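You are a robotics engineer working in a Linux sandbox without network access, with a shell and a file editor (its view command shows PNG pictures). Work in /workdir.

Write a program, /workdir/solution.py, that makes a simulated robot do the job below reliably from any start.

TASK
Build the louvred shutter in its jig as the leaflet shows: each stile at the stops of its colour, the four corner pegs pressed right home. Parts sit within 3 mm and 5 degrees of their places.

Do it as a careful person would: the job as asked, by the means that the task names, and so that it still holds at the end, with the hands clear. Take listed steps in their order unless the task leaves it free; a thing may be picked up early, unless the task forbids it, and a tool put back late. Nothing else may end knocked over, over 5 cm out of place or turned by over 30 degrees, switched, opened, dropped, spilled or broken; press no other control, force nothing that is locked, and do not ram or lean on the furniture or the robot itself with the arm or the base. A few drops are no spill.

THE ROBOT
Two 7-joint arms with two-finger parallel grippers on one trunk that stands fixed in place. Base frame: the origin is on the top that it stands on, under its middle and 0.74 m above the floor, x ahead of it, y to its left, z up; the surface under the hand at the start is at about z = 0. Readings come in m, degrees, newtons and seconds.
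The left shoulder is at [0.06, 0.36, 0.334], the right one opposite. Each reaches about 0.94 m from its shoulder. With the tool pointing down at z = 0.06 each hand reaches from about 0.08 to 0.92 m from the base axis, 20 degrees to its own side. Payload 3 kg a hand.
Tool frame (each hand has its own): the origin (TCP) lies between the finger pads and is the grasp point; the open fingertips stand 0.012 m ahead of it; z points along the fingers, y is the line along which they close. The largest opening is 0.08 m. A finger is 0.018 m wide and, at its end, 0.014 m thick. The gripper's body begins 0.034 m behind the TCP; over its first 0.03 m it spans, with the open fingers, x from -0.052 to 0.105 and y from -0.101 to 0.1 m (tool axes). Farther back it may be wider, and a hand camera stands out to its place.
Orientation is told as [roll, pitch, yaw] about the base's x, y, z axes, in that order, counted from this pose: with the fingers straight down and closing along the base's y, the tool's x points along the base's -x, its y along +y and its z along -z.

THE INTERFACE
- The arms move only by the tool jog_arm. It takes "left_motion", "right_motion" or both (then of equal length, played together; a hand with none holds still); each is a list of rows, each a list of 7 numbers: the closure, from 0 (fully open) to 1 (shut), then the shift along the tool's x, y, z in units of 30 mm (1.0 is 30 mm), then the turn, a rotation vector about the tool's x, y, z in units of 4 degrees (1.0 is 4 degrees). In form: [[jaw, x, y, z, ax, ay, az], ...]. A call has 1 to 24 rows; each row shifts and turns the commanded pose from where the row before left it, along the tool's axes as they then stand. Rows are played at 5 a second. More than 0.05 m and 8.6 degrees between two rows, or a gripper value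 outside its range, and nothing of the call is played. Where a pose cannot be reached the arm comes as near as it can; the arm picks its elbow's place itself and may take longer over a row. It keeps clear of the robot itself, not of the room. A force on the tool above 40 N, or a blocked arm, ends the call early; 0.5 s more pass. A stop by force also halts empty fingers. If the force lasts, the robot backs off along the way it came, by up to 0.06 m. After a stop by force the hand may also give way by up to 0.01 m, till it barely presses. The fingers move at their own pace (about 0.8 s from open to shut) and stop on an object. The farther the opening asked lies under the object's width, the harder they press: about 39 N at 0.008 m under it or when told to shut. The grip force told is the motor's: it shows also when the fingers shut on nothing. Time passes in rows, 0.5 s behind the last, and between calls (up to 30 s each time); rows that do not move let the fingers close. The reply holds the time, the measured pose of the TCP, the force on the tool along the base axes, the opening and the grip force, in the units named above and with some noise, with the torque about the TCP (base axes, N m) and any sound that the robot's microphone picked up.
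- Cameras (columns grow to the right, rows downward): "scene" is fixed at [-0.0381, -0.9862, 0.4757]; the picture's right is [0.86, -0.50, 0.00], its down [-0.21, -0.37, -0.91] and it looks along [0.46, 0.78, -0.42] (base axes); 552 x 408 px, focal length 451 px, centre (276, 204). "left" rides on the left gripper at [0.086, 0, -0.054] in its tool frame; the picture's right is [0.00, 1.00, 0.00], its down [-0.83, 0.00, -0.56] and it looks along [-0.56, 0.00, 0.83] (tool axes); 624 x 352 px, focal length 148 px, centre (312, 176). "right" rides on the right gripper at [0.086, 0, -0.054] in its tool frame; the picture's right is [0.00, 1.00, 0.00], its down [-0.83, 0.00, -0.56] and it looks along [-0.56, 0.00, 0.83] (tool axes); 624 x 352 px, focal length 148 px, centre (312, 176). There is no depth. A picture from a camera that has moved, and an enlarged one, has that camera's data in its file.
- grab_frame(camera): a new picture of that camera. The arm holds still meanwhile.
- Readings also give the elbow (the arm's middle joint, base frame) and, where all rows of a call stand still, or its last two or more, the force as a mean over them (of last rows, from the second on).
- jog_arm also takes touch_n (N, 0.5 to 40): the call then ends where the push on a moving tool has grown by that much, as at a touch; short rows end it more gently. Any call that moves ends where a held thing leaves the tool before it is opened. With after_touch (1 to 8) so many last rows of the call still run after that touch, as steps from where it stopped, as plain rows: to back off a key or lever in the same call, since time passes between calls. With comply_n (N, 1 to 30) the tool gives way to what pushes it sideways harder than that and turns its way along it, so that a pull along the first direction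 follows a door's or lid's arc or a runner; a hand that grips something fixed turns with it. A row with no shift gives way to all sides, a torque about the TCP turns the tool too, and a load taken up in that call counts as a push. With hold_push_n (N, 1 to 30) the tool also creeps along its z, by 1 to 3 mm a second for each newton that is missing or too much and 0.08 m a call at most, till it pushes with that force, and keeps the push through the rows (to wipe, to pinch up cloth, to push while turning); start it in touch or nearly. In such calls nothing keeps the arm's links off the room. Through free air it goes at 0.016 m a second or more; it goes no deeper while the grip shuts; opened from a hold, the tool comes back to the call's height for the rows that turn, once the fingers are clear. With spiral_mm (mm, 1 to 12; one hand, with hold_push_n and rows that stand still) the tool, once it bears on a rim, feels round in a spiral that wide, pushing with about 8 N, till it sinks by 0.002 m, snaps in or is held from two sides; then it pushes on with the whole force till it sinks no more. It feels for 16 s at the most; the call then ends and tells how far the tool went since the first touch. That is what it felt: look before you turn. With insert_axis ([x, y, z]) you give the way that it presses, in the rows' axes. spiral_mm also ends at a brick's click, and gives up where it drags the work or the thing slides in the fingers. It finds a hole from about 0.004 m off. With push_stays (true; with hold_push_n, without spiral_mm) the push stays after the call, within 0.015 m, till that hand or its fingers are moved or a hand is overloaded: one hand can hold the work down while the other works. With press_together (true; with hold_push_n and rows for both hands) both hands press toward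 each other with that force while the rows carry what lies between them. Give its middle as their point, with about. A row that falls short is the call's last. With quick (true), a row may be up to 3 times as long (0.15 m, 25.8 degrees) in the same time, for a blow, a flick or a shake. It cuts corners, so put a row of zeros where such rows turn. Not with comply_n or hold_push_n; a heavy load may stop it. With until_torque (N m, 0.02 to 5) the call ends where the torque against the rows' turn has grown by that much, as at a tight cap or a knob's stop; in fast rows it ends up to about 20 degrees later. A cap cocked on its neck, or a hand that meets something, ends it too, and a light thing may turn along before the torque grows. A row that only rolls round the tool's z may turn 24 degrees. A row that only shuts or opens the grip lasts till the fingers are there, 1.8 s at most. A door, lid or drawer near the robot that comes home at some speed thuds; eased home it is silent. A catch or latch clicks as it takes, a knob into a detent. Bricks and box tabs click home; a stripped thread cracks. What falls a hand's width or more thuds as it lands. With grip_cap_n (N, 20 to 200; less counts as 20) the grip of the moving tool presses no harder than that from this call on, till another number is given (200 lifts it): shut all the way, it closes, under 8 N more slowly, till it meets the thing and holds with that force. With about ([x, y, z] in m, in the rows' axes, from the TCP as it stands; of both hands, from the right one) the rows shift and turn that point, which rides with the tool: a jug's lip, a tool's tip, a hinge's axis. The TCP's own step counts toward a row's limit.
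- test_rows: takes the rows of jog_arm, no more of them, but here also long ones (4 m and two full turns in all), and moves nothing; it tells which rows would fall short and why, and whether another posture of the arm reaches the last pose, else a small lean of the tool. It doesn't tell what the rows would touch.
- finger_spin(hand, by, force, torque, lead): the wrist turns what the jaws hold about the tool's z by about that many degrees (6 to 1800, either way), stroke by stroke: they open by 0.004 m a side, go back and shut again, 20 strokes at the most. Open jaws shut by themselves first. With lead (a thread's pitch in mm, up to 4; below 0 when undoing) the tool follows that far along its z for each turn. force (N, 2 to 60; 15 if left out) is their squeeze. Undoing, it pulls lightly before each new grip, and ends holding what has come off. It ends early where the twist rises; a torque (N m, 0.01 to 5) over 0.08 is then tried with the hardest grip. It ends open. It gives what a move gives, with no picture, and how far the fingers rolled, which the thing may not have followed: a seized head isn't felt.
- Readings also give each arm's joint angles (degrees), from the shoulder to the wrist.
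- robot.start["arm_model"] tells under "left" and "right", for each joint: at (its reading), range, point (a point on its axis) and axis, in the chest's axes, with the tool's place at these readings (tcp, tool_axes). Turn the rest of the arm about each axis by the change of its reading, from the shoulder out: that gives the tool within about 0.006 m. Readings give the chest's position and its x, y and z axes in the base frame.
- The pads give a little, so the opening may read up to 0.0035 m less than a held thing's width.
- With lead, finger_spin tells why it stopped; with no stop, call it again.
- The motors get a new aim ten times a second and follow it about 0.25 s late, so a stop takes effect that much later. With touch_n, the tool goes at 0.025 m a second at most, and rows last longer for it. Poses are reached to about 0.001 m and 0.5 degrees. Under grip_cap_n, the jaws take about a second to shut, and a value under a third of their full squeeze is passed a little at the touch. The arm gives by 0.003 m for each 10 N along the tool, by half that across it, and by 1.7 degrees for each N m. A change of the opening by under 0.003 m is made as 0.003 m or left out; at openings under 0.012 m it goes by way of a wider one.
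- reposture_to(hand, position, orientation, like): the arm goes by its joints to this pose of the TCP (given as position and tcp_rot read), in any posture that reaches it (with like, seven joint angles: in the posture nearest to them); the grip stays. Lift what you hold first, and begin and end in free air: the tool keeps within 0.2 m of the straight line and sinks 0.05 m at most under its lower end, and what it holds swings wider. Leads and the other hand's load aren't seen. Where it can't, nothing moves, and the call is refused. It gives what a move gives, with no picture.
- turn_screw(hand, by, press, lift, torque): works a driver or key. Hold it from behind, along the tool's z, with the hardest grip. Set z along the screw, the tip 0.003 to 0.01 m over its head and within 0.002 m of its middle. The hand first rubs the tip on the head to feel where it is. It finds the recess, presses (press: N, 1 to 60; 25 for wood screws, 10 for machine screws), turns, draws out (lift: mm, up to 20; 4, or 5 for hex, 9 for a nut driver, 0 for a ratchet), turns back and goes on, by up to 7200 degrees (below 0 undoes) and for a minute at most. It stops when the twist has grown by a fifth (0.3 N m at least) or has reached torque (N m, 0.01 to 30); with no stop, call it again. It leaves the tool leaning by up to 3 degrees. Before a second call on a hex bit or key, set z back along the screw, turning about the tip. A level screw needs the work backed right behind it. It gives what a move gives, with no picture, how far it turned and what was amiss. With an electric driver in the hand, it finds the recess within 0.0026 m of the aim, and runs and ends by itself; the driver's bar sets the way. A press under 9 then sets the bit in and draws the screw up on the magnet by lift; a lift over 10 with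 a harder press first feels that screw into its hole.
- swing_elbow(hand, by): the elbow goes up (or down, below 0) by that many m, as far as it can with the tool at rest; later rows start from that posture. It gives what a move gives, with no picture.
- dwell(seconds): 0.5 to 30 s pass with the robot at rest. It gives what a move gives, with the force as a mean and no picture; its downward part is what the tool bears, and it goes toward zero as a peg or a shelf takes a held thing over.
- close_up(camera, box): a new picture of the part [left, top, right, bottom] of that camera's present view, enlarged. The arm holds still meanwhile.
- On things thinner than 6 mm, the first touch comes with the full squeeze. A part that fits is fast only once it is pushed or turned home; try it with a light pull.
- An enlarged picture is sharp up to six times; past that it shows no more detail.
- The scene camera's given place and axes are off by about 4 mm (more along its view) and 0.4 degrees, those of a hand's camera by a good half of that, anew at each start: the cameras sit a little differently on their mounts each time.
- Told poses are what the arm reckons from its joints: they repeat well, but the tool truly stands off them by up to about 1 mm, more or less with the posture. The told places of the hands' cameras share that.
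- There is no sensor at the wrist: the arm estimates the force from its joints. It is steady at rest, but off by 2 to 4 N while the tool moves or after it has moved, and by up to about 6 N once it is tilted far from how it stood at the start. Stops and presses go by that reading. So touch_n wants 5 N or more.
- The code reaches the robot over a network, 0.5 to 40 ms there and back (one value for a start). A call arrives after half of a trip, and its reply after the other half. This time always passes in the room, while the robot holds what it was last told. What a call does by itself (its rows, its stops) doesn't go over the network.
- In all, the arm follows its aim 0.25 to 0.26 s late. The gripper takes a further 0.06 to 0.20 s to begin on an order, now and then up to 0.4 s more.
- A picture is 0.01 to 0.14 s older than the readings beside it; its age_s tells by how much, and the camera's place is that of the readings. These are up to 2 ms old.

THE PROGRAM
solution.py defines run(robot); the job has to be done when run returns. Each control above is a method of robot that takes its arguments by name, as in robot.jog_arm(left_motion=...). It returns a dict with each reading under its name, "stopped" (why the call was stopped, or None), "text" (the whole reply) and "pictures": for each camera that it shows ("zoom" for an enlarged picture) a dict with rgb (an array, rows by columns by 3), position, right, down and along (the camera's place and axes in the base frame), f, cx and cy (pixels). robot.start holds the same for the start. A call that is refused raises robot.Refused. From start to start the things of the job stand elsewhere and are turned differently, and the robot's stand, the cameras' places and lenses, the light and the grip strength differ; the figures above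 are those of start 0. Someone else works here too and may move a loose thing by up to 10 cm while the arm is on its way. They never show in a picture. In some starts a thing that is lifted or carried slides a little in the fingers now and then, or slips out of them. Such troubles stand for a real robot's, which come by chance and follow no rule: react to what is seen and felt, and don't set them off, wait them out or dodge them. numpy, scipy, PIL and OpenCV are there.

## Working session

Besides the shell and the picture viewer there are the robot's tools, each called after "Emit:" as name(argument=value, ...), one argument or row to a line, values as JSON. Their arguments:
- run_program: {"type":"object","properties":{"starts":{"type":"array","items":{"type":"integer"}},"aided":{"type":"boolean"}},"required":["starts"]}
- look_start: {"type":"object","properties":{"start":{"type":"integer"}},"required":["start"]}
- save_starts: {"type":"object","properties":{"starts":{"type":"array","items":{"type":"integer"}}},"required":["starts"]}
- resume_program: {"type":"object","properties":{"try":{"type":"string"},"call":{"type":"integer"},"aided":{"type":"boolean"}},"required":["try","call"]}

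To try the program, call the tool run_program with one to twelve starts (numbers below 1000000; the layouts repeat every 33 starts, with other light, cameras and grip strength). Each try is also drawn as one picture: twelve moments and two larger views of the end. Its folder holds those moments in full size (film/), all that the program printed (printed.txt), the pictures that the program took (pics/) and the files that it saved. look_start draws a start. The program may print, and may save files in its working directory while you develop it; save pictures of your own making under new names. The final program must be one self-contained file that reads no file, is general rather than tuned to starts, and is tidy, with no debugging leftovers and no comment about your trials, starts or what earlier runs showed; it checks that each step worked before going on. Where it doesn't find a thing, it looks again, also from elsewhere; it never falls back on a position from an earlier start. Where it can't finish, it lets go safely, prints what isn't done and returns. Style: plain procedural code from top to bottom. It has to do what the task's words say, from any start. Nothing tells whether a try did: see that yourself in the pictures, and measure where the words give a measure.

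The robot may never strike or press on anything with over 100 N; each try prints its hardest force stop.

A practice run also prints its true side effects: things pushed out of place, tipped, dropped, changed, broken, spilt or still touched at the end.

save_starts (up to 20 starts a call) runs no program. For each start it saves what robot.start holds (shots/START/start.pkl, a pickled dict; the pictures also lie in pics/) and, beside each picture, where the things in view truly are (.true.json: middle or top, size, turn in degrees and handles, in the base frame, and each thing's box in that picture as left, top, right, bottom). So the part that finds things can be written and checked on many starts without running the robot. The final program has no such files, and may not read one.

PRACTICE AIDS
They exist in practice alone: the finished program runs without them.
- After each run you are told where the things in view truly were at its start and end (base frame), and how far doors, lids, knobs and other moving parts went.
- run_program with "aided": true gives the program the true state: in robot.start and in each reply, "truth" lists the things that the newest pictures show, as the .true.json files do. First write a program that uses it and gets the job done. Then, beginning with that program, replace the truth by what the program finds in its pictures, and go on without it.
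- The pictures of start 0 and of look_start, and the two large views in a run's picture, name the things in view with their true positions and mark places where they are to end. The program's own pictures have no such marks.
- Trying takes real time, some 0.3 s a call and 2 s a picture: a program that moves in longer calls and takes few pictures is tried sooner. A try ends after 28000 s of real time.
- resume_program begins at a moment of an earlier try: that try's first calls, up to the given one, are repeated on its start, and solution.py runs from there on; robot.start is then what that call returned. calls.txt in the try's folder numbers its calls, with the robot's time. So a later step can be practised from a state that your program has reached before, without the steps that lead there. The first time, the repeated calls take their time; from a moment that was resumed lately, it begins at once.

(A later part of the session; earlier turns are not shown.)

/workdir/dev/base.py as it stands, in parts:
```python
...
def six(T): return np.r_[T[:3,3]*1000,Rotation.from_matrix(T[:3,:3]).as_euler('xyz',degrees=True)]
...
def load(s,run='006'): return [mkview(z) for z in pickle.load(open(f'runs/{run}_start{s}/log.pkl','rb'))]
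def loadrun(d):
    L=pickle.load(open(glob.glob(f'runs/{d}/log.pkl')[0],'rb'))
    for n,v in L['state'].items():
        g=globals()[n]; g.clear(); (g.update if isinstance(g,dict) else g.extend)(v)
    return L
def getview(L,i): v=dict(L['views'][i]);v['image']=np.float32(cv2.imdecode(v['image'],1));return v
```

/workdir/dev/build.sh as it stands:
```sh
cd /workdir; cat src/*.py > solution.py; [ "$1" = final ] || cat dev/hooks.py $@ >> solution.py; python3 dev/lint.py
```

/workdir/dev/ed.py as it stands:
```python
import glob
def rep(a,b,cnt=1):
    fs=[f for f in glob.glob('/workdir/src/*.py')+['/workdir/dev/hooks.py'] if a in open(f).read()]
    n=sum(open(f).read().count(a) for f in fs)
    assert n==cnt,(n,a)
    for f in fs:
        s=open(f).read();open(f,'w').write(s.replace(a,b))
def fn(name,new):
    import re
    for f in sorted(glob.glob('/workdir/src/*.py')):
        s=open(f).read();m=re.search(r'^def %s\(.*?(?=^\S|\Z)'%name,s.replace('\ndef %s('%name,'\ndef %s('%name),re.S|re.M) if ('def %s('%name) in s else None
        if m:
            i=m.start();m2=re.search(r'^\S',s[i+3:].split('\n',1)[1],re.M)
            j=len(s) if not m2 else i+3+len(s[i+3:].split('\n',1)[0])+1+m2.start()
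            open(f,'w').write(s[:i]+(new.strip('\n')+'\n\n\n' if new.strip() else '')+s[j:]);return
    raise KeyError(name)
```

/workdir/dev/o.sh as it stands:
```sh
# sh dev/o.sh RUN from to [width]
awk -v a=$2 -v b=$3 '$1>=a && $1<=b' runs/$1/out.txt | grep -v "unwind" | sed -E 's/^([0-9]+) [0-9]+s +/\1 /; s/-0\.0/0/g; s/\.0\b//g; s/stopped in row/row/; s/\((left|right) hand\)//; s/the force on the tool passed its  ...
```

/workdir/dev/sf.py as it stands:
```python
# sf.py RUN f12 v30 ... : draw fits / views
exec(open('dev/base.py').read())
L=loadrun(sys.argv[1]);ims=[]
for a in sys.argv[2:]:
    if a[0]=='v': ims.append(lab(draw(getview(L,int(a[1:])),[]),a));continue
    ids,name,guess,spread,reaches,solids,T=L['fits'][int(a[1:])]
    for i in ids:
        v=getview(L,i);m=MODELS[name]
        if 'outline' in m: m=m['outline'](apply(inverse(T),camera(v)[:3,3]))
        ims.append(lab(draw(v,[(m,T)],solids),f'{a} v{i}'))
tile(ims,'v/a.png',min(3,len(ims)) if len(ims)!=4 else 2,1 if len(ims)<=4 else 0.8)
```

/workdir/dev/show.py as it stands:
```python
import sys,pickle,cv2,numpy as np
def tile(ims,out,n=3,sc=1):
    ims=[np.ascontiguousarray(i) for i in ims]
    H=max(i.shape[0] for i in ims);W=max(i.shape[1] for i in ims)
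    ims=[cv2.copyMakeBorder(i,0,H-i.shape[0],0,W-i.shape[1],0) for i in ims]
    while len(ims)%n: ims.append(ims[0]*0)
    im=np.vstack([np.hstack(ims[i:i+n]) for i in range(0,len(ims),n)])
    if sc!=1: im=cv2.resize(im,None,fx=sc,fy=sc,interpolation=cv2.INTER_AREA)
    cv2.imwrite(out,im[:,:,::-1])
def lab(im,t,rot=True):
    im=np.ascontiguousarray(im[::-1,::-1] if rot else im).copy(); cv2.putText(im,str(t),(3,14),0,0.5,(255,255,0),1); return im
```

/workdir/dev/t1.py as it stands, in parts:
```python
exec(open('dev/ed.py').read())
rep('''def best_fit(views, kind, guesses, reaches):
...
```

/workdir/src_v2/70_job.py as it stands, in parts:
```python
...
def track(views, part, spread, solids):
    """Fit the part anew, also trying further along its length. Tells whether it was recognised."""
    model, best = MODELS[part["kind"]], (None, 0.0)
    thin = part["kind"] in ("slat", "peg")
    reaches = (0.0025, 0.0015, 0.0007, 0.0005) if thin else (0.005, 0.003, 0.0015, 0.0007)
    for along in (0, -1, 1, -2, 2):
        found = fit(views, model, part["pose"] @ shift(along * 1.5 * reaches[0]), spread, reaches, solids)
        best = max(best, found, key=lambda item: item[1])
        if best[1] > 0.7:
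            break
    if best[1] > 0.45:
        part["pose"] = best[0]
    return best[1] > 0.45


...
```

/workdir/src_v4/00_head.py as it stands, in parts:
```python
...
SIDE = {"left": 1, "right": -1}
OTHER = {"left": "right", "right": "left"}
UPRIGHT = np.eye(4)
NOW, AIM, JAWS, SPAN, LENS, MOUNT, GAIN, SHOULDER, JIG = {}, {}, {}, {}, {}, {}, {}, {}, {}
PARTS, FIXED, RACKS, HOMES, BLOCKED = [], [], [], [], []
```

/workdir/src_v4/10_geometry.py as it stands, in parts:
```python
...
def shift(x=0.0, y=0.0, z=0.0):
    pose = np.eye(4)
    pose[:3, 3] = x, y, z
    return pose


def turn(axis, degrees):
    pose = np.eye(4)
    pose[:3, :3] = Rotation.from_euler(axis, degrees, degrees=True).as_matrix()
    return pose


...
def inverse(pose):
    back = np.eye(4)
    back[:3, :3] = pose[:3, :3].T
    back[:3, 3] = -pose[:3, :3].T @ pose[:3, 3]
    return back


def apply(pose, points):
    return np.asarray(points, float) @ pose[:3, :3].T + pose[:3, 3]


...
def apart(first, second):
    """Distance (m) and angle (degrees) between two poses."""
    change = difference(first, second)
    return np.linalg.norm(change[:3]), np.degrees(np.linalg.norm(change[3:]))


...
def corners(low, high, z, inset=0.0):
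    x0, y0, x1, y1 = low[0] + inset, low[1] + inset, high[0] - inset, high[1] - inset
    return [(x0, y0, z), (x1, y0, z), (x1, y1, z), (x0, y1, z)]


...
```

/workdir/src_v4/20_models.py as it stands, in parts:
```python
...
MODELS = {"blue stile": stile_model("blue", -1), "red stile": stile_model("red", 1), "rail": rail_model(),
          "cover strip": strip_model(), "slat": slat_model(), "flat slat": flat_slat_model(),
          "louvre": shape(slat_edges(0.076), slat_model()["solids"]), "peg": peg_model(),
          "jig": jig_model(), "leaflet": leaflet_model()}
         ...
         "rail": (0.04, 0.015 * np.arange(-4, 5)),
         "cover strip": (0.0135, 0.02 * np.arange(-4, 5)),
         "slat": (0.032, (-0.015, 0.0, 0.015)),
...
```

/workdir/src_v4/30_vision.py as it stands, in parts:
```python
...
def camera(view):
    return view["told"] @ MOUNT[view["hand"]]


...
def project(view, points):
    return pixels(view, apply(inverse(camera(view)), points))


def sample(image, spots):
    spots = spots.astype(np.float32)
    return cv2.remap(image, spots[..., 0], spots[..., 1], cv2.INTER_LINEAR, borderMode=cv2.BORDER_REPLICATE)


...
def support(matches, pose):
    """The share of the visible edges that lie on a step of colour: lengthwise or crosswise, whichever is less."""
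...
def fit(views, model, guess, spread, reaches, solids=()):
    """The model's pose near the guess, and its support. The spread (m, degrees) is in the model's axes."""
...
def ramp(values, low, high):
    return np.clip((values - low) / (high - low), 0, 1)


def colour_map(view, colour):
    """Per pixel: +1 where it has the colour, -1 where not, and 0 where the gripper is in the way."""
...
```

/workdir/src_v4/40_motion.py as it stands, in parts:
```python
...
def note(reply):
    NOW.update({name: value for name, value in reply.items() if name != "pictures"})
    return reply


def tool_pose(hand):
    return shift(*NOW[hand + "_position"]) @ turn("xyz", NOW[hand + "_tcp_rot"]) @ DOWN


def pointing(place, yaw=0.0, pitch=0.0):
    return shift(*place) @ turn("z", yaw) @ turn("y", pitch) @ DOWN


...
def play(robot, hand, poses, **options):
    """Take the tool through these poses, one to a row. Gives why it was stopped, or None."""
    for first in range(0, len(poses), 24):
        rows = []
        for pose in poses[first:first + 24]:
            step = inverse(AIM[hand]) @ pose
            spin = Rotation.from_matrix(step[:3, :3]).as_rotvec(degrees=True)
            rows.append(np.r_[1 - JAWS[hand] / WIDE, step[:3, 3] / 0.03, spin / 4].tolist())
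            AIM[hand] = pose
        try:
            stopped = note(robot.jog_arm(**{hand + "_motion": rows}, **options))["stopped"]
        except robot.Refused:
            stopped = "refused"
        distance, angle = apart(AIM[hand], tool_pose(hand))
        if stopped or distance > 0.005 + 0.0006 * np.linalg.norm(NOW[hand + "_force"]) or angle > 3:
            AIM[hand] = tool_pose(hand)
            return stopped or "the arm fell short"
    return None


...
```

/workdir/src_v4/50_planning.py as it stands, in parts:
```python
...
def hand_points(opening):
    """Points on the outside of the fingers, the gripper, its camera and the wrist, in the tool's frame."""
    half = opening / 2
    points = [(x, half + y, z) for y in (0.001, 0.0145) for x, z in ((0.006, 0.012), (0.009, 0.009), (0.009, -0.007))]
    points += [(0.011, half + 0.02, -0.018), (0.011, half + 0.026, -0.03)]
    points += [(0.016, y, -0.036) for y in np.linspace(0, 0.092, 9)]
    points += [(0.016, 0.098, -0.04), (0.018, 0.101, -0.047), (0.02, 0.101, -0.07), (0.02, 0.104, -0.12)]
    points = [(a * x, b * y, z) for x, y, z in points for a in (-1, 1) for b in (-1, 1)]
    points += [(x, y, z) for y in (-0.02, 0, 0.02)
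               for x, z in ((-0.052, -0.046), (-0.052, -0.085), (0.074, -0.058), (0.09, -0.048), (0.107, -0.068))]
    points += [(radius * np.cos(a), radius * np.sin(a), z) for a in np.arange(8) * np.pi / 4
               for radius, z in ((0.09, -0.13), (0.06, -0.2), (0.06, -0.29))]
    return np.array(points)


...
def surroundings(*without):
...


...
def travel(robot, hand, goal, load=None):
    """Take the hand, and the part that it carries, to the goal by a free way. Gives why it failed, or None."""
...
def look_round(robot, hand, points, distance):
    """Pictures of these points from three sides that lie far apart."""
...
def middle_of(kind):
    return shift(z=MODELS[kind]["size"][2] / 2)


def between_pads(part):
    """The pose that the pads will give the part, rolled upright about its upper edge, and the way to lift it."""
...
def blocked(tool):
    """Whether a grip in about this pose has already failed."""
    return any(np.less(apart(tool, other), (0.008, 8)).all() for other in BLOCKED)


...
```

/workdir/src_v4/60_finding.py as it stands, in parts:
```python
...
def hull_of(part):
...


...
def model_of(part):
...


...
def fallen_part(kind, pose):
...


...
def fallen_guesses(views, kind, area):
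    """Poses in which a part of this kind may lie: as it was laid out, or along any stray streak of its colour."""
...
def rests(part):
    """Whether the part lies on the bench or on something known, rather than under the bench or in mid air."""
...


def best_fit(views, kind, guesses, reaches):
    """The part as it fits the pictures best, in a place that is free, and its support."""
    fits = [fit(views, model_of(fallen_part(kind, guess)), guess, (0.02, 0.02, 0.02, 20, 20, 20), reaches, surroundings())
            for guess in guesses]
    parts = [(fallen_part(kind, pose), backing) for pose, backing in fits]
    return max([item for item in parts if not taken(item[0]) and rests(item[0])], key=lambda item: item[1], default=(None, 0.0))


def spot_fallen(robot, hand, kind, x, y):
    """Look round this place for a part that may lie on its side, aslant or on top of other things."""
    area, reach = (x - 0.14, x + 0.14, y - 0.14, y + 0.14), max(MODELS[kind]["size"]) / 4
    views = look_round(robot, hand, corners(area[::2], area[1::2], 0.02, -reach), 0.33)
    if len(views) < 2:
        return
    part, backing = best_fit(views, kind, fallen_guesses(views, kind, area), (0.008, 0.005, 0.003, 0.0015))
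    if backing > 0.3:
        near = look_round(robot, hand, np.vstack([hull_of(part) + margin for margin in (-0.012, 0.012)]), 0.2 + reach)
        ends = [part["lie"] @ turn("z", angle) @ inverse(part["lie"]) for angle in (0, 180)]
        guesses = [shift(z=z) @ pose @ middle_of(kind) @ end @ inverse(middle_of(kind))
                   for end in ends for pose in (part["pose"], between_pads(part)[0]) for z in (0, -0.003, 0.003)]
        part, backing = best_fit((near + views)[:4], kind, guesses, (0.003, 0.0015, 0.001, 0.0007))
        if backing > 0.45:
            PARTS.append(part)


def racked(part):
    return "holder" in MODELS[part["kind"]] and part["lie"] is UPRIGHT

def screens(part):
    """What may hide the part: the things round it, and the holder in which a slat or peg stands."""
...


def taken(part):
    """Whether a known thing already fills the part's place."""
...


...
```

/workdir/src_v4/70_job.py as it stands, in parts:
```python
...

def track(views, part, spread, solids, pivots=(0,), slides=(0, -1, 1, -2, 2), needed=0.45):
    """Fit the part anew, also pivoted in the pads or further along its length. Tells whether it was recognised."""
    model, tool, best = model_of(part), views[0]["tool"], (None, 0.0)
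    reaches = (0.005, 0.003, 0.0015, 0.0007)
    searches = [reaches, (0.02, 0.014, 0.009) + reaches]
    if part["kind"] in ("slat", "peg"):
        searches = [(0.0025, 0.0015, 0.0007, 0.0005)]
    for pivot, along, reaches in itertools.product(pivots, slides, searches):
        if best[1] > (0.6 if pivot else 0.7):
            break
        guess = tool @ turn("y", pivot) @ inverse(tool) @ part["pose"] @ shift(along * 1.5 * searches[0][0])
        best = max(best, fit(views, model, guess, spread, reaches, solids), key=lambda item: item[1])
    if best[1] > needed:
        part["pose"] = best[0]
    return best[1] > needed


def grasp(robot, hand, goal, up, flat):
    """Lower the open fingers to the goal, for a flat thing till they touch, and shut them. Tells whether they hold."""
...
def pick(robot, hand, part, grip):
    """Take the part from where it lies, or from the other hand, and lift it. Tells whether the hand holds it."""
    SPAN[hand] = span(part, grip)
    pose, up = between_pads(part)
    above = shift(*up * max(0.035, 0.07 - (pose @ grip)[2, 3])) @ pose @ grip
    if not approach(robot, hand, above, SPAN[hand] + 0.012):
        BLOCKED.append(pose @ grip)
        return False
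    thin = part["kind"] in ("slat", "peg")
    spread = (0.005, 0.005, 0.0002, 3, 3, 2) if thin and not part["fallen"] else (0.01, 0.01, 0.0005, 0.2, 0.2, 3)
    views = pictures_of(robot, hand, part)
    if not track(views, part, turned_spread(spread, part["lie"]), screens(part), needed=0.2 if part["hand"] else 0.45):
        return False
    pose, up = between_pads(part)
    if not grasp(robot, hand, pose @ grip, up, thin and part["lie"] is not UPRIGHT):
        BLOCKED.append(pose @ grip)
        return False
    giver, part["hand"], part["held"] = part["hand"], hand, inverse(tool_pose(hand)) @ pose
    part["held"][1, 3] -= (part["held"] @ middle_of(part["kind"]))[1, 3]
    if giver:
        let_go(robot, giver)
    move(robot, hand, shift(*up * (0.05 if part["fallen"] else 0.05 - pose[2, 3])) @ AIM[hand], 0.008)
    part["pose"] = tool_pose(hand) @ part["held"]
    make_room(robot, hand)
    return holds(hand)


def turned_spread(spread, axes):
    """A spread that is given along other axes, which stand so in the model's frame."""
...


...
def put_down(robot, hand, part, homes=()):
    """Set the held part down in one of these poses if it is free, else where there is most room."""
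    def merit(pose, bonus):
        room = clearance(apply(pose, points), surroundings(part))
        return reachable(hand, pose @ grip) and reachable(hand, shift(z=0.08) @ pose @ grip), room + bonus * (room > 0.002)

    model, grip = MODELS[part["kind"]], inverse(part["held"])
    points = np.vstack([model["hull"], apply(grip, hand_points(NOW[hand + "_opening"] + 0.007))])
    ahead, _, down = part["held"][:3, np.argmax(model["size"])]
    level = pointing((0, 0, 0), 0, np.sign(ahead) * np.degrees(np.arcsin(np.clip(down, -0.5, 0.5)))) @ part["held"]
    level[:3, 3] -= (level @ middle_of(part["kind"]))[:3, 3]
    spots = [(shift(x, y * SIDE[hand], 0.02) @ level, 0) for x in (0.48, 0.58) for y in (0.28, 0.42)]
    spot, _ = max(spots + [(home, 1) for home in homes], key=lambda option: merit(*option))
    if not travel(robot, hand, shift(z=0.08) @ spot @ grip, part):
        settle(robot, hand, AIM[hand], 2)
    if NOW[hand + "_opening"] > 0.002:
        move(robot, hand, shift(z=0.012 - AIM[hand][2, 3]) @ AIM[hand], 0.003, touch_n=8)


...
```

```bash
cd /workdir && sh dev/o.sh 028_start32 501 506 200 | grep -v "settled"; echo; sh dev/o.sh 028_start32 700 708 200 | grep -v "settled"; echo; sh dev/o.sh 028_start28 672 700 200 | grep -v "settled"; echo;  sh dev/o.sh 028_start30 1143 1151 200 | grep -v "settled"; sh dev/o.sh 028_start30 832 852 200 | grep -v "settled"
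```

```text
501 fit#94 BEST of 12 [497, 499, 501, 490] <slat[357.1 -327.6 26.2 99.4 -9 170.7],0.7094>
501 <spot_fallen None
501 <search None
501 >choose_grip slat[328.2 -163 4.8 -89.5 -0.1 -178.4] [0 -49.3 20.1 35 0 0]
501 <choose_grip None
501 >choose_grip slat[357.1 -327.6 26.2 99.4 -9 170.7] [0 -49.3 20.1 35 0 0]
501 <choose_grip <right,[45 10 15 90 0 0],[376.4 -10.6 190 45 -20 180]>
501 >pick  right slat[357.1 -327.6 26.2 99.4 -9 170.7] [45 10 15 90 0 0]
502 play r 21 [323.3 -299.7 74.7 -9.4 9 -9.3] err (0.6 0.1 -0.3 0.4 0 -0.3) F [2, -0.3, 0.8] o 42   q[ 14  -3  -1 170 -12  24  33]
504 fit#95 flat slat [503, 504] [356.3 -328.1 26.8 99.3 -9 170.7] d (-0.9 -0.5 0.6 0 0 -0.1) sup 0.36
504 fit#96 flat slat [503, 504] [358.8 -328.5 26.4 99.4 -9 170.7] d (-2 -0.3 0.8 0 0 -0.1) sup 0.13
504 fit#97 flat slat [503, 504] [353.9 -327.7 27.2 99.4 -9 170.7] d (0.4 -0.7 0.4 0 0 -0.1) sup 0.23
504 fit#98 flat slat [503, 504] [364.1 -329.4 25.5 99.4 -9 170.7] d (-0.4 -0.5 0.5 0 0 -0.1) sup 0.03
504 fit#99 flat slat [503, 504] [351.5 -327.3 27.6 99.4 -9 170.7] d (1.7 -0.9 0.2 0 0 0) sup 0.08
504 <pick False
505 play r 9 [330.5 -294.2 113.7 -9.4 9 -9.3] err (0.6 0.3 -0.6 0.4 0 -0.3) F [1, -0.4, -0.9] o 42   
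505 >search  slat[357.1 -327.6 26.2 99.4 -9 170.7]
505 >spot_fallen  right slat 0.3571 -0.3276
506 play r 11 [319.4 -261.2 247.3 0 6 -60] err (1.5 -0.1 -0.1 0.2 0 0) F [0.8, 0.4, -2] o 80   

700 play r 16 [381.4 -199.6 155.8 0 6 30] err (0.6 0 -1.3 0.4 0.2 -0.1) F [1.4, 0.6, -1.4] o 80   q[ 36 -10 -10 159  -3  36  -2]
702 play r 16 [429.8 -213.3 155.8 0 6 120] err (0.3 -0.2 -1.1 0.1 0.2 0.2) F [1.4, 0.6, 1.2] o 80   q[ 38  -6 -16 157 -15  29 -85]
703 fit#143 BEST of 12 [699, 701, 703, 692] <slat[410.4 -162.8 6.6 -97.2 -0.1 -178.9],0.7706>
703 <spot_fallen None
703 <search None
703 <slide True
703 >choose_grip slat[410.4 -162.8 6.6 -97.2 -0.1 -178.9] [0 -81.3 20.1 35 0 0]
703 <choose_grip <right,[-76 -10.4 15 -90 0 -6],[376.4 -10.6 190 -43.3 24.2 4.6]>
703 >pick  right slat[410.4 -162.8 6.6 -97.2 -0.1 -178.9] [-76 -10.4 15 -90 0 -6]
704 play r 21 [486.8 -176.2 70 0 6.1 1.1] err (-0.1 0 -1.1 0.1 0.1 0.3) F [0.5, -0.1, -0.4] o 42   q[ 40  19 -16 139  16  29   9]
706 fit#144 flat slat [705, 706] [411.1 -162.4 4.8 -97.3 -0.3 -178.9] d (0.7 0.3 -1.8 0.1 0.2 0) sup 0.31
706 fit#145 flat slat [705, 706] [416.4 -162.4 4.7 -97.4 -0.3 -178.9] d (2.2 0.4 -1.9 0.1 0.2 0) sup 0.08
706 fit#146 flat slat [705, 706] [411 -162.4 4.8 -97.3 -0.3 -178.9] d (4.4 0.4 -1.8 0.1 0.2 0) sup 0.31
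706 fit#147 flat slat [705, 706] [416.9 -162.3 4.7 -97.4 -0.3 -178.9] d (-1 0.3 -1.9 0.1 0.2 0) sup 0.15
706 fit#148 flat slat [705, 706] [401 -162.6 5 -97.3 -0.3 -178.9] d (-1.9 0.3 -1.6 0.1 0.2 0) sup 0.00
706 <pick False
707 play r 9 [491.1 -176.1 109.8 0 6.1 1.1] err (0.4 0.5 -0.6 0.1 0.1 0.3) F [1.4, -0.4, -0.9] o 42   
707 >search  slat[410.4 -162.8 6.6 -97.2 -0.1 -178.9]
707 >spot_fallen  right slat 0.4104 -0.1628
708 play r 13 [372.7 -96.4 247.3 0 6 -60] err (0.3 -1.2 -0.8 0 0 0.1) F [1.6, -1.1, -0.3] o 80   

672 play r 13 [333.1 -319.9 157.1 0 50 60] err (0.1 0.4 0.1 0.1 0 0.1) F [2.1, -0.9, -1.6] o 80.1   
673 fit#150 BEST of 12 [669, 671, 673, 661] <slat[290.5 -408.4 26.1 90.3 -0.1 176.5],0.6346>
673 <spot_fallen None
673 <search None
673 >choose_grip slat[290.5 -408.4 26.1 90.3 -0.1 176.5] [0 -49.3 20.1 35 0 0]
673 <choose_grip <left,[76 10.4 15 -90 0 -174],[376.4 10.6 190 43.3 24.2 -4.6]>
673 >pick  left slat[290.5 -408.4 26.1 90.3 -0.1 176.5] [76 10.4 15 -90 0 -174]
674 play r 14 [420 -520 320 0 15 0] err (-0.1 0 0.5 0 0.2 0.2) F [2.4, 0.9, -1.5] o 80.1   
676 play l 40 [215.6 -388.8 71.5 0 -6.1 176.5] err (10.8 6 3 -0.1 -0.4 1.5) F [2.8, 0.7, 0.6] o 42.1  the arm fell short q[ 45  76  58  62 -55  70 -86]
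676 TRAVELFAIL the arm fell short [215.6 -388.8 71.5 0 -6.1 176.5]
676 <pick False
677 play l 10 [230.4 -382.9 114.3 0.1 -5.7 178] err (-1.7 -0.4 -12.2 -0.1 0 0.1) F [2, 2.6, 2.2] o 42.1  the arm fell short 
677 >search  slat[290.5 -408.4 26.1 90.3 -0.1 176.5]
677 >spot_fallen  right slat 0.2905 -0.4084
679 play l 32 [400 360 200 0 15 0] err (1.1 0.2 -0.3 -0.1 0.1 -0.3) F [3.5, 3.6, 0.5] o 80.1   q[-103   60  103  150  -52   81   42]
681 play l 10 [420 520 320 0 15 0] err (-0.5 -0.1 0.9 0.1 0.2 0.5) F [2.8, 0.1, 0.7] o 80.1   
682 play r 14 [342.3 -496.2 236.9 0 50 -60] err (-0.2 0 0.1 -0.3 -0.2 0.1) F [4.8, 0.2, 1.8] o 80.1   
684 play r 13 [270.4 -407.4 258.8 0 20 0] err (-0.4 -0.2 -0.3 0.1 0.1 0.1) F [5.1, -0.7, -1.1] o 80.1   
686 play r 13 [340.7 -319.6 236.9 0 50 60] err (-0.7 0.8 0.2 -0.2 -0.2 -0.3) F [1.7, -1.9, -1.6] o 80.1   
687 fit#151 BEST of 42 [683, 685, 687] <slat[293.2 -378.5 25.3 -89.4 0.1 176.7],0.8242>
688 play r 24 [295 -477.8 159.2 0 50 -90] err (-0.5 0 0.4 0 -0.3 -0.1) F [3.3, 1, 0.5] o 80.1   q[-24  -6 -24 158  31  71  21]
690 play r 13 [295.6 -399.1 180.6 0 20 -30] err (-0.7 0.1 -0.6 0.1 0 -0.1) F [3.1, -1.8, -0.8] o 80.1   
692 play r 13 [361.7 -359.2 159.2 0 50 30] err (-0.6 0.5 -0.1 0.1 0 -0.4) F [2.4, -2, -0.5] o 80.1   
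693 fit#152 BEST of 12 [689, 691, 693, 683] <slat[291.1 -407.9 29.6 -100.4 -0.1 -3.5],0.5481>
693 <spot_fallen None
693 <search None
693 >choose_grip slat[291.1 -407.9 29.6 -100.4 -0.1 -3.5] [0 -49.3 20.1 35 0 0]
693 <choose_grip <left,[-45 -10 15 -90 0 0],[376.4 10.6 190 -45 -20 180]>
693 >pick  left slat[291.1 -407.9 29.6 -100.4 -0.1 -3.5] [-45 -10 15 -90 0 0]
694 play r 11 [420 -520 320 0 15 0] err (-1.1 0.2 0 0 0.2 0.1) F [4.3, -0.5, -1.7] o 80.1   
696 play l 40 [247.5 -382.4 71.1 10.4 0.1 176.5] err (2.8 0.4 -2.8 0.3 -0.2 0.3) F [2.5, 0.7, 2.2] o 42.1   q[ 44  65  44  75 -49  48 -86]
698 fit#153 flat slat [697, 698] [295.8 -407.7 26.7 -100.5 -0.4 -3.7] d (4.7 0.2 -2.9 -0.1 -0.3 -0.3) sup 0.08
698 fit#154 flat slat [697, 698] [293 -407.5 26.7 -100.5 -0.4 -3.7] d (5.6 0.1 -3 -0.1 -0.3 -0.3) sup 0.08
698 fit#155 flat slat [697, 698] [292.5 -407.5 26.7 -100.5 -0.4 -3.7] d (-2.4 0.6 -3 -0.1 -0.3 -0.3) sup 0.08
698 fit#156 flat slat [697, 698] [290.5 -407.4 26.6 -100.5 -0.3 -3.7] d (6.9 0.1 -3 -0.1 -0.3 -0.3) sup 0.08
698 fit#157 flat slat [697, 698] [293.9 -407.6 26.7 -100.5 -0.4 -3.7] d (-4.7 0.8 -3 -0.1 -0.3 -0.3) sup 0.08
698 <pick False
699 play l 9 [247.9 -375.2 110.5 10.4 0.1 176.5] err (2.9 0.3 -2.8 0.3 -0.2 0.3) F [1.5, -0.3, 2.7] o 42.1   
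699 >search  slat[291.1 -407.9 29.6 -100.4 -0.1 -3.5]
699 >spot_fallen  right slat 0.2911 -0.4079

1143 play r 13 [420 -520 320 0 15 0] err (0.5 -0.1 0.4 -0.1 0.4 -0.4) F [-2.3, 2.2, -1] o 79.9   
1145 play l 38 [316.4 -355.8 70 0 -16.9 -96.2] err (-3.8 0.3 1 0.1 0.1 -0.1) F [-0.7, 1.5, -2] o 20   q[ 47  55  28  85 -25  31 -16]
1146 fit#196 peg [1146] [315.9 -368.2 3.8 -74 -89.6 -22.2] d (0.8 -0.6 -0.2 0 0 0) sup 0.33
1146 fit#197 peg [1146] [315.8 -369.7 0.4 -68.9 -89.6 -27.3] d (0.7 -2.1 0.2 0 0 0) sup 0.44
1146 fit#198 peg [1146] [316.2 -366.6 7.5 -75 -89.6 -20.9] d (1.1 1 -0.2 0 0 0.3) sup 0.33
1146 fit#199 peg [1146] [315.5 -371.4 -3.5 -71 -89.6 -25.3] d (0.4 -3.8 0.1 0 0 0) sup 0.56
1146 fit#200 peg [1146] [316.2 -367 11.4 -71.7 -89.6 -24.4] d (1 0.6 0 0 0 0.1) sup 0.53
1147 play l 13 [316.8 -359.5 27.7 0 -16.9 -96.3] err (-3.2 0.6 1.6 0.1 0.2 -0.1) F [-0.4, 1.1, -0.6] o 20 {'touch_n': 12}  
1151 play l 20 [316.8 -359.5 3.7 0 -16.9 -96.3] err (-0.9 -0.7 12.8 -0.1 -0.1 0) F [-2.4, 1.8, -1.2] o 19.6 {'touch_n': 6} row 13 : TOUCH 
1151 <pick False
832 fit#145 blue stile [831, 832] [432.1 30.3 12 0 -0.1 -90] d (0.6 0.6 0.1 0 0 0) sup 0.86
832 fit#146 red stile [831, 832] [237.2 30.5 12 0 -0.1 -90] d (-0.3 0.8 0 0 0 0) sup 0.82
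832 fit#147 louvre [831, 832] [334.7 -51.5 21.1 34.9 0 -0.1] d (0 -0.6 0.8 0 0 0) sup 1.00
832 <sits True
832 <install True
832 >install  11
832 >choose_grip cover strip[332.4 412.6 -0.2 0 0 2.8] [97 0 47 0 0 -90]
832 <choose_grip <left,[0 0 14.3 0 12 0],[0 0 0 0 0 0]>
832 >pick  left cover strip[332.4 412.6 -0.2 0 0 2.8] [0 0 14.3 0 12 0]
833 play r 18 [420 -520 320 0 15 0] err (-3.7 -0.9 -2.2 0 0 -0.6) F [-2.2, 1.2, -0.4] o 79.9   q[-14 -18  -7 138  -8  74 -17]
834 play l 10 [400 360 200 0 15 0] err (0.5 0 -0.7 -0.1 0 0.1) F [-0.8, 0.4, -0.2] o 36.3   
836 play l 8 [332.4 412.6 70 0 12 2.8] err (0.2 0.5 0.1 0 -0.1 0.2) F [0.8, 1.2, 0.2] o 48.5   
838 fit#148 cover strip [837, 838] [332.5 406.7 -0.2 0 0 0.6] d (0.1 -5.9 0 0 0 -2.2) sup 0.12
838 fit#149 cover strip [837, 838] [331.1 396.8 -0.2 0 0 -4.8] d (-1.3 -15.8 0 0 0 -7.6) sup 0.42
838 fit#150 cover strip [837, 838] [325 408.4 -0.2 0 0 1.4] d (0.1 -3.9 0 0 0 -1.4) sup 0.13
838 fit#151 cover strip [837, 838] [323.7 397.5 -0.2 0 0 -4.8] d (-1.2 -14.8 0 0 0 -7.6) sup 0.42
838 fit#152 cover strip [837, 838] [340 407.9 -0.2 0 0 1] d (0.1 -5.1 0 0 0 -1.8) sup 0.11
838 fit#153 cover strip [837, 838] [338.4 394.3 -0.2 0 0 -4.8] d (-1.6 -18.6 0 0 0 -7.6) sup 0.39
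838 fit#154 cover strip [837, 838] [317.5 406.5 -0.2 0 0 0.6] d (0.1 -5.4 0 0 0 -2.1) sup 0.13
838 fit#155 cover strip [837, 838] [316.3 398.1 -0.2 0 0 -4.8] d (-1.2 -13.8 0 0 0 -7.6) sup 0.42
838 fit#156 cover strip [837, 838] [349.2 406.9 -0.2 0 0 0.5] d (1.8 -6.5 0 0 0 -2.2) sup 0.08
838 fit#157 cover strip [837, 838] [351.1 393.3 -0.2 0 0 -4.8] d (3.7 -20.1 0 0 0 -7.6) sup 0.08
838 <pick False
839 play l 9 [340.7 413 109.1 0 12 2.8] err (0.7 -0.4 0 0 0 0.2) F [1.4, 0.7, -2.4] o 48.5   
839 >search  cover strip[332.4 412.6 -0.2 0 0 2.8]
839 >survey  <<left,0.3324,0.4126>,<left,0.4124,0.3126>,<left,0.3200,0.4000>,<left,0.4600,0.4200>,<right,0.3000,-0.3800>,<right,0.5500,-0.3800>>
840 play l 10 [411.9 413.6 307.8 0 34 0] err (0 -0.5 0.2 0.1 -0.3 -0.2) F [1.5, 1.9, -2] o 79.9   
842 fit#158 cover strip [842] [323.6 359.6 -0.3 0 0 175.2] d (1 -1 -0.3 0 0 0.2) sup 1.00
842 <survey None
842 <search None
842 >choose_grip cover strip[323.6 359.6 -0.3 0 0 175.2] [97 0 47 0 0 -90]
842 <choose_grip <left,[0 0 14.7 0 18 180],[0 0 0 0 0 180]>
842 >pick  left cover strip[323.6 359.6 -0.3 0 0 175.2] [0 0 14.7 0 18 180]
843 play l 11 [323.6 359.6 70 0 18 -4.8] err (0.5 -0.4 0.6 0.1 0 0.1) F [1.1, 0.4, -1.5] o 48.1   
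845 fit#159 cover strip [844, 845] [324.1 359.3 -0.4 0 0 175.2] d (0.5 -0.3 -0.2 0 0 0) sup 1.00
846 play l 11 [324.1 359.3 35.3 0 18 -4.8] err (0.7 -0.2 -0.2 0.1 0 0.1) F [0.3, 1.7, -0.2] o 48.1 {'touch_n': 12}  
850 play l 9 [324.1 359.3 14.3 0 18 -4.8] err (-0.5 0.9 0.2 0 0 0.1) F [0.9, 0.7, 0] o 48.1 {'touch_n': 12} row 9 : LIMIT at 40 N 
851 play l 4 [323.6 360.2 14.5 0 18 -4.7] err (0 -0.1 0 0 0 -0.1) F [1.4, 1, -0.1] o 35.2   
852 play l 11 [323.6 360.2 64.9 0 18 -4.7] err (0.2 0 0.6 0 -0.1 -0.1) F [0.4, 1.1, -2] o 35.2   
852 <pick True
852 >place  left cover strip[324.4 360.2 50.6 0 0.1 175.2] [97 0 47 0 0 -90] [0 0 0 0 0 180]
852 NOTE forced drop
```

```bash
cd /workdir && grep -h "<unwind" runs/028_start30/out.txt | sed 's/.*None//' | sort | uniq -c | sort -rn | head -8; grep -H "passed its limit" runs/02[0-2]*/out.txt | grep " play " | sed -E 's/runs\///; s/out.txt//; s/ +/ /g; s/the force on the tool.*//' | cut -c1-190; python3 dev/sf.py 028_start32 f143 f144
```

```text
      3  [-11. -18. -10. 137.  -8.  75. -17.]
      3  [-10. -18. -11. 137.  -9.  75. -16.]
      3  [ -9. -18. -12. 137.  -9.  75. -16.]
      2  [ -8. -18. -12. 137.  -9.  75. -16.]
      2  [ -0. -15.   0. 155.  -0.  56.   0.]
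      2  [  0. -15.  -0. 155.  -0.  56.   0.]
      1  [58. 39. -7. 90. 32. 77. 37.]
      1  [-39. -48.  13. 171.  16.  60.  50.]
020_start10/:486 817s play r 4 [432.6 179.9 75.2 0.0 0.0 55.2] err (0.6 1.7 11.9 0.3 -0.3 -0.1) F [-1.3, -0.5, 2.9] o 0.0 stopped in row 4 (right hand): 
020_start26/:569 1026s play r 4 [430.0 180.5 77.7 0.0 0.0 55.3] err (1.4 1.7 9.6 0.3 -0.3 -0.0) F [-0.8, 0.8, -0.5] o 1.8 stopped in row 4 (right hand): 
020_start31/:232 377s play r 2 [337.3 -120.6 69.7 -0.2 -9.1 -0.3] err (-0.8 -0.3 0.2 -0.2 -0.0 0.1) F [0.3, -0.1, -0.6] o 39.8 stopped in row 2 (right hand): 
020_start31/:258 410s play r 13 [333.4 -120.4 53.1 -0.3 -17.7 -0.3] err (-1.2 0.0 20.6 0.4 0.1 0.1) F [0.4, -0.4, 2.6] o 39.8 {'touch_n': 8} stopped in row 5 (right hand): 
020_start8/:393 662s play r 12 [334.0 -120.2 118.7 -0.3 -2.7 -0.1] err (-0.5 0.9 -54.8 0.1 0.4 0.2) F [-2.2, -3.8, 5.1] o 40.0 stopped in row 4 (right hand): 
021_start26/:526 810s play r 4 [431.5 180.7 77.0 -0.0 -0.4 55.4] err (0.2 1.5 10.2 -0.2 0.1 -0.0) F [1.0, -0.7, 2.0] o 0.0 stopped in row 4 (right hand): 
021_start8/:478 744s play r 4 [431.5 179.4 76.5 0.2 -0.1 55.3] err (1.4 1.6 9.1 0.3 -0.3 -0.0) F [-1.3, -1.3, -1.5] o 6.7 stopped in row 4 (right hand): 
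022_start12/:454 706s play r 4 [431.4 179.8 74.4 0.0 0.1 55.6] err (1.0 1.5 11.9 0.3 -0.3 -0.0) F [0.8, -0.8, 0.5] o 0.0 stopped in row 3 (right hand): 
022_start18/:486 800s play r 4 [431.8 180.8 75.3 0.0 -0.2 55.4] err (0.5 1.3 11.8 -0.1 -0.1 -0.0) F [-0.6, -0.5, 1.9] o 0.0 stopped in row 3 (right hand): 
022_start18/:515 859s play r 4 [237.6 180.5 78.1 -0.2 0.0 71.8] err (0.8 1.2 9.0 0.4 0.1 -0.1) F [-0.1, 0.1, 2.0] o 0.0 stopped in row 4 (right hand): 
```

View /workdir/v/a.png

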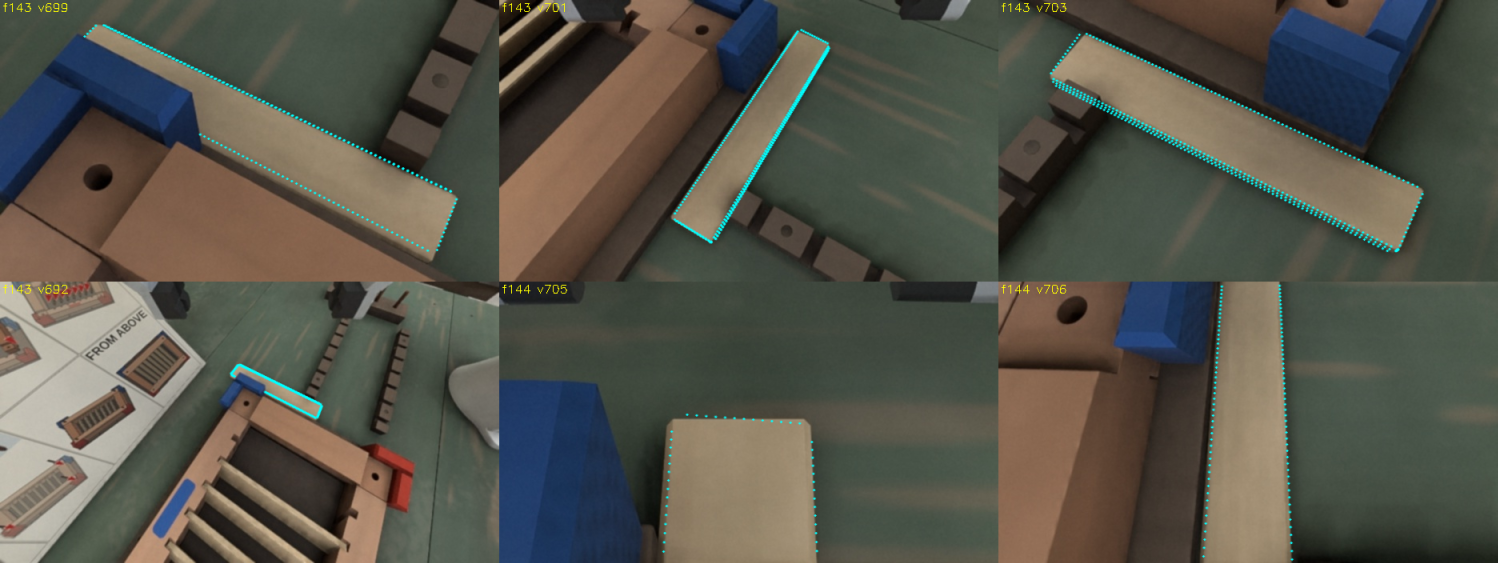

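```bash
cd /workdir && cat > dev/t11.py <<'E'
exec(open('dev/base.py').read())
for d in ('028_start32','028_start28','028_start30'):
    L=loadrun(d);F=L['fits'];FX=list(FIXED)
    for i,f in enumerate(F):
        if f[1]=='slat' and f[2] is None and f[4][0]<0.004 and abs(f[6][2,2])<0.7 and F[i-1][2] is None:
            far=fallen_part('slat',F[i-1][6]);views=[getview(L,j) for j in f[0]];sol=f[5]
            res=[]
            for pose in (far['pose'],between_pads(far)[0]):
                res.append(max([fit(views,MODELS['flat slat'],shift(z=z)@pose,(0.02,0.02,0.02,0.2,20,20),f[4],sol) for z in (0,-0.003,0.003)],key=lambda r:r[1]))
            best=max(res,key=lambda r:r[1])
            s='%s %d far %.0f old %.0f | new %.0f %.2f, flat %.0f %.2f'%(d[-2:],i,six(far['pose'])[3],six(f[6])[3],six(res[0][0])[3],res[0][1],six(res[1][0])[3],res[1][1])
            if i+1<len(F) and F[i+1][1]=='flat slat' and F[i+1][0][0]-f[0][2]<12:
                g=F[i+1];pv=[getview(L,j) for j in g[0]]
                if np.linalg.norm(g[2][:3,3]-f[6][:3,3])<0.04:
                  for T in (f[6],res[0][0],res[1][0]):
                    p=fallen_part('slat',T);s+=' pick %.2f'%fit(pv,MODELS['flat slat'],p['pose'],turned_spread((0.01,0.01,0.0005,0.2,0.2,3),p['lie']),g[4],g[5])[1]
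            print(s)
E
python3 dev/t11.py
```

```text
32 44 far -92 old -90 | new -92 0.64, flat -90 0.59
32 94 far 91 old 99 | new 91 0.57, flat 90 0.58 pick 0.38 pick 0.67 pick 0.67
32 101 far 91 old 99 | new 91 0.68, flat 90 0.68 pick 0.33 pick 0.67 pick 0.67
32 108 far 91 old 99 | new 91 0.73, flat 90 0.74 pick 0.38 pick 0.67 pick 0.67
32 115 far 91 old 99 | new 91 0.63, flat 90 0.65 pick 0.38 pick 0.69 pick 0.69
32 122 far 91 old 91 | new 91 0.93, flat 90 0.91 pick 0.69 pick 0.72 pick 0.69
32 137 far 85 old 98 | new 85 0.78, flat 90 0.68
32 139 far -92 old -97 | new -92 0.82, flat -90 0.79
32 141 far 85 old 90 | new 85 0.85, flat 90 0.84
32 143 far -91 old -97 | new -91 0.65, flat -90 0.67 pick 0.38 pick 1.00 pick 1.00
32 150 far -90 old -83 | new -90 0.69, flat -90 0.69 pick 0.38 pick 1.00 pick 1.00
32 157 far -91 old -97 | new -91 0.72, flat -90 0.72 pick 0.38 pick 1.00 pick 1.00
32 164 far -90 old -97 | new -90 0.61, flat -90 0.61 pick 0.31 pick 1.00 pick 1.00
32 171 far -91 old -97 | new -91 0.84, flat -90 0.84 pick 0.38 pick 1.00 pick 1.00
32 178 far -90 old -97 | new -90 0.72, flat -90 0.72 pick 0.31 pick 1.00 pick 1.00
32 185 far 85 old 90 | new 85 0.75, flat 90 0.71 pick 1.00 pick 0.46 pick 1.00
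28 77 far 91 old 90 | new 90 0.70, flat 90 0.70 pick 0.64 pick 0.64 pick 0.64
28 89 far 87 old 96 | new 88 0.46, flat 90 0.55 pick 0.31 pick 1.00 pick 1.00
28 107 far 91 old 90 | new 91 0.84, flat 90 0.85 pick 0.72 pick 0.69 pick 0.72
28 120 far 91 old 89 | new 91 0.71, flat 90 0.71 pick 0.50 pick 0.50 pick 0.50
28 150 far 93 old 90 | new 93 0.65, flat 90 0.64
28 152 far -89 old -100 | new -89 0.52, flat -90 0.52 pick 0.08 pick 0.00 pick 1.00
28 159 far 89 old 89 | new 89 0.51, flat 90 0.52 pick 1.00 pick 0.51 pick 1.00
28 162 far 88 old 90 | new 88 0.58, flat 90 0.62 pick 1.00 pick 1.00 pick 1.00
28 165 far 90 old 89 | new 90 0.55, flat 90 0.55 pick 0.00 pick 0.00 pick 0.00
28 169 far 88 old 91 | new 88 0.52, flat 90 0.52 pick 0.54 pick 0.54 pick 0.58
28 176 far 92 old 91 | new 92 0.52, flat 90 0.54 pick 0.44 pick 0.49 pick 0.44
28 180 far -88 old -90 | new -88 0.55, flat -90 0.52
28 190 far 91 old 91 | new 91 0.83, flat 90 0.81 pick 0.50 pick 0.50 pick 0.50
28 207 far 93 old 96 | new 93 0.62, flat 90 0.65 pick 1.00 pick 0.62 pick 0.31
28 235 far 85 old 90 | new 85 0.75, flat 90 0.56 pick 0.69 pick 0.49 pick 0.69
30 69 far 89 old 83 | new 89 0.73, flat 90 0.70
30 79 far 92 old 91 | new 92 0.95, flat 90 0.93 pick 1.00 pick 1.00 pick 1.00
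30 82 far 81 old 81 | new 81 0.73, flat 81 0.73 pick 1.00 pick 1.00 pick 1.00
30 127 far -93 old -90 | new -92 0.90, flat -90 0.98
30 129 far -89 old -90 | new -89 0.97, flat -90 0.99
30 131 far -90 old -91 | new -90 0.81, flat -90 0.81 pick 1.00 pick 1.00 pick 1.00
30 134 far -90 old -90 | new -90 0.82, flat -90 0.81 pick 1.00 pick 1.00 pick 1.00
30 137 far 86 old 90 | new 86 0.77, flat 90 0.91 pick 1.00 pick 0.46 pick 1.00
```

```bash
cd /workdir && cat > /tmp/e1.py <<'E'
exec(open('dev/ed.py').read())
rep('''    points = [(x, half + y, z) for y in (0.001, 0.0145) for x, z in ((0.006, 0.012), (0.009, 0.009), (0.009, -0.007))]
''','''    points = [(x, half + y, z) for y in (0.001, 0.0055, 0.01, 0.0145)
              for x, z in ((0.002, 0.012), (0.006, 0.012), (0.009, 0.009), (0.009, -0.007))]
''')
rep("(0.008, 8)).all()","(0.008, 25)).all()")
rep('''    if not grasp(robot, hand, pose @ grip, up, thin and part["lie"] is not UPRIGHT):
        BLOCKED.append(pose @ grip)
''','''    if not grasp(robot, hand, pose @ grip, up, thin and part["lie"] is not UPRIGHT):
        BLOCKED.extend(pose @ grip @ turn("z", angle) for angle in (0, 180))
''')
rep('''screens(part), needed=0.2 if part["hand"] else 0.45):''','''screens(part)) and not part["fallen"]:''')
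rep(", slides=(0, -1, 1, -2, 2), needed=0.45):",", slides=(0, -1, 1, -2, 2)):")
rep('''    if best[1] > needed:
        part["pose"] = best[0]
    return best[1] > needed''','''    if best[1] > 0.45:
        part["pose"] = best[0]
    return best[1] > 0.45''')
fn('unwind','''
def unwind(robot, hand, load=None):
    """Bring the arm back to its easy posture, in free air, once it has wound itself up."""
    upper_arm, forearm = np.abs(NOW[hand + "_joint angles"])[[2, 4]]
    place = [0.4, 0.36 * SIDE[hand], 0.2]
    if upper_arm < 30 and forearm < 120:
        return
    if travel(robot, hand, pointing(place, 0, 15), load) in (None, FELL_SHORT) and AIM[hand][2, 3] > 0.17:
        with contextlib.suppress(robot.Refused):
            note(robot.reposture_to(hand=hand, position=place, orientation=[0, 15, 0], like=[0, -15, 0, 155, 0, 56, 0]))
        AIM[hand] = tool_pose(hand)
''')
rep('return stopped or "the arm fell short"','return stopped or FELL_SHORT')
rep('UPRIGHT = np.eye(4)\n','UPRIGHT = np.eye(4)\nFELL_SHORT = "the arm fell short"\n')
rep('''    if not travel(robot, hand, shift(z=0.08) @ spot @ grip, part):
''','''    unwind(robot, hand, part)
    if not travel(robot, hand, shift(z=0.08) @ spot @ grip, part):
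''')
fn('best_fit','''
def best_fit(views, kind, guesses, reaches, roll=20):
    """The part as it fits the pictures best, in a place that is free, and its support."""
    spread = (0.02, 0.02, 0.02, roll, 20, 20)
    fits = [fit(views, model_of(fallen_part(kind, guess)), guess, spread, reaches, surroundings()) for guess in guesses]
    parts = [(fallen_part(kind, pose), backing) for pose, backing in fits]
    possible = [(part, backing) for part, backing in parts if not taken(part) and rests(part)]
    return max(possible, key=lambda item: item[1], default=(None, 0.0))


def end_for_end(part, pose):
    middle = middle_of(part["kind"]) @ part["lie"]
    return pose @ middle @ turn("z", 180) @ inverse(middle)


def check_peg(views, part):
    """Turn a lying peg end for end if its outline tapers at the head. Tells whether it has a peg's colour."""
    axis = apply(part["pose"], [(0, 0, z) for z in np.linspace(-0.004, 0.064, 136)])
    widths, tapers = [], []
    for view in views:
        across = np.cross(part["pose"][:3, 2], camera(view)[:3, 3] - axis[0])
        strip = axis[:, None] + np.linspace(-0.006, 0.006, 25)[:, None] * across / np.linalg.norm(across)
        width = sample(colour_map(view, "peg"), project(view, strip)).clip(0).mean(1)
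        share = ramp(width, 0, np.median(width) + 1e-6)
        widths.append(width.mean())
        tapers.append(share[:28] @ (1 - share[:28]) - share[-28:] @ (1 - share[-28:]))
    if part["lie"] is not UPRIGHT and np.median(tapers) < 0:
        part["pose"] = end_for_end(part, part["pose"])
    return np.median(widths) > 0.2
''')
fn('spot_fallen','''
def spot_fallen(robot, hand, kind, x, y):
    """Look round this place for a part that may lie on its side, aslant or on top of other things."""
    area, reach = (x - 0.14, x + 0.14, y - 0.14, y + 0.14), max(MODELS[kind]["size"]) / 4
    views = look_round(robot, hand, corners(area[::2], area[1::2], 0.02, -reach), 0.33)
    if len(views) < 2:
        return
    part, backing = best_fit(views, kind, fallen_guesses(views, kind, area), (0.008, 0.005, 0.003, 0.0015))
    if backing < 0.3:
        return
    near = look_round(robot, hand, np.vstack([hull_of(part) + margin for margin in (-0.012, 0.012)]), 0.2 + reach)
    views, level = (near + views)[:4], between_pads(part)[0]
    flat = model_of(part) is MODELS["flat slat"] and apart(level, part["pose"])[1] < 8
    guesses = [shift(z=z) @ end for pose in ([level] if flat else [level, part["pose"]])
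               for end in (pose, end_for_end(part, pose)) for z in (0, -0.003, 0.003)]
    part, backing = best_fit(views, kind, guesses, (0.003, 0.0015, 0.001, 0.0007), 0.2 if flat else 20)
    if backing > 0.45 and (kind != "peg" or check_peg(views, part)):
        PARTS.append(part)
''')
rep("def best_fit(views, kind, guesses, reaches):\n    _Q[0] = 1; r = _best_fit(views, kind, guesses, reaches); _Q[0] = 0","def best_fit(views, kind, guesses, reaches, *a):\n    _Q[0] = 1; r = _best_fit(views, kind, guesses, reaches, *a); _Q[0] = 0")
rep('"cover strip": (0.0135, 0.02','"cover strip": (0.014, 0.02')
E
python3 /tmp/e1.py && cat > dev/t10.py <<'E'
exec(open('dev/base.py').read())
rev={('024_start9',26),('028_start28',274),('028_start28',305),('028_start28',314),('028_start30',218)}
last=None
for d,i in pickle.load(open('v/pegcases.pkl','rb')):
    if d!=last: L=loadrun(d);last=d
    f=L['fits'][i];T=f[6];p=fallen_part('peg',T);T=p['pose'].copy()
    ok=check_peg([getview(L,j) for j in f[0]],p);fl=apart(T,p['pose'])[1]>90
    if fl or not ok or (d,i) in rev: print(d,i,'REV' if (d,i) in rev else '   ',ok,fl,six(T),six(p['pose']),six(p['pose']@p['lie']))
E
python3 dev/t10.py; sh dev/build.sh
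```

```text
024_start9 26 REV True True [ 495.97    4.38    4.09  -88.92  -89.09 -160.87] [ 516.69  -51.93    4.11   91.08  -89.09 -160.87] [516.69 -51.93   4.11   0.91  -0.02 -69.79]
028_start28 274 REV True True [ 257.88 -273.15    5.19  170.45  -89.25  -95.84] [ 241.95 -330.99    4.41   -9.55  -89.25  -95.84] [ 241.95 -330.99    4.41   -0.12    0.74 -105.39]
028_start28 276     False True [203.51 -95.24  46.34 178.27 -78.53 -90.8 ] [ 200.88 -153.98   34.42   -1.73  -78.53  -90.8 ] [ 200.88 -153.98   34.42   -0.35   11.46  -92.57]
028_start28 305 REV True True [ 251.55 -299.75    7.79  160.75  -88.09  -56.14] [ 266.67 -357.78    5.9   -19.25  -88.09  -56.14] [ 266.67 -357.78    5.9    -0.63    1.81  -75.39]
028_start28 314 REV True True [ 400.31 -421.88    3.61   73.51  -89.67  -49.5 ] [ 345.5  -446.3     3.71 -106.49  -89.67  -49.5 ] [ 345.5  -446.3     3.71   -0.32   -0.09 -155.99]
028_start30 218 REV True True [480.77 451.02   3.72 105.41 -89.5  -15.36] [480.83 391.02   3.58 -74.59 -89.5  -15.36] [480.83 391.02   3.58  -0.48   0.13 -89.95]
028_start30 233     False False [258.73   4.14  72.73 179.7  -27.75  92.7 ] [258.73   4.14  72.73 179.7  -27.75  92.7 ] [258.73   4.14  72.73   0.57 -62.25 -87.94]
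undefined [] unused []
```

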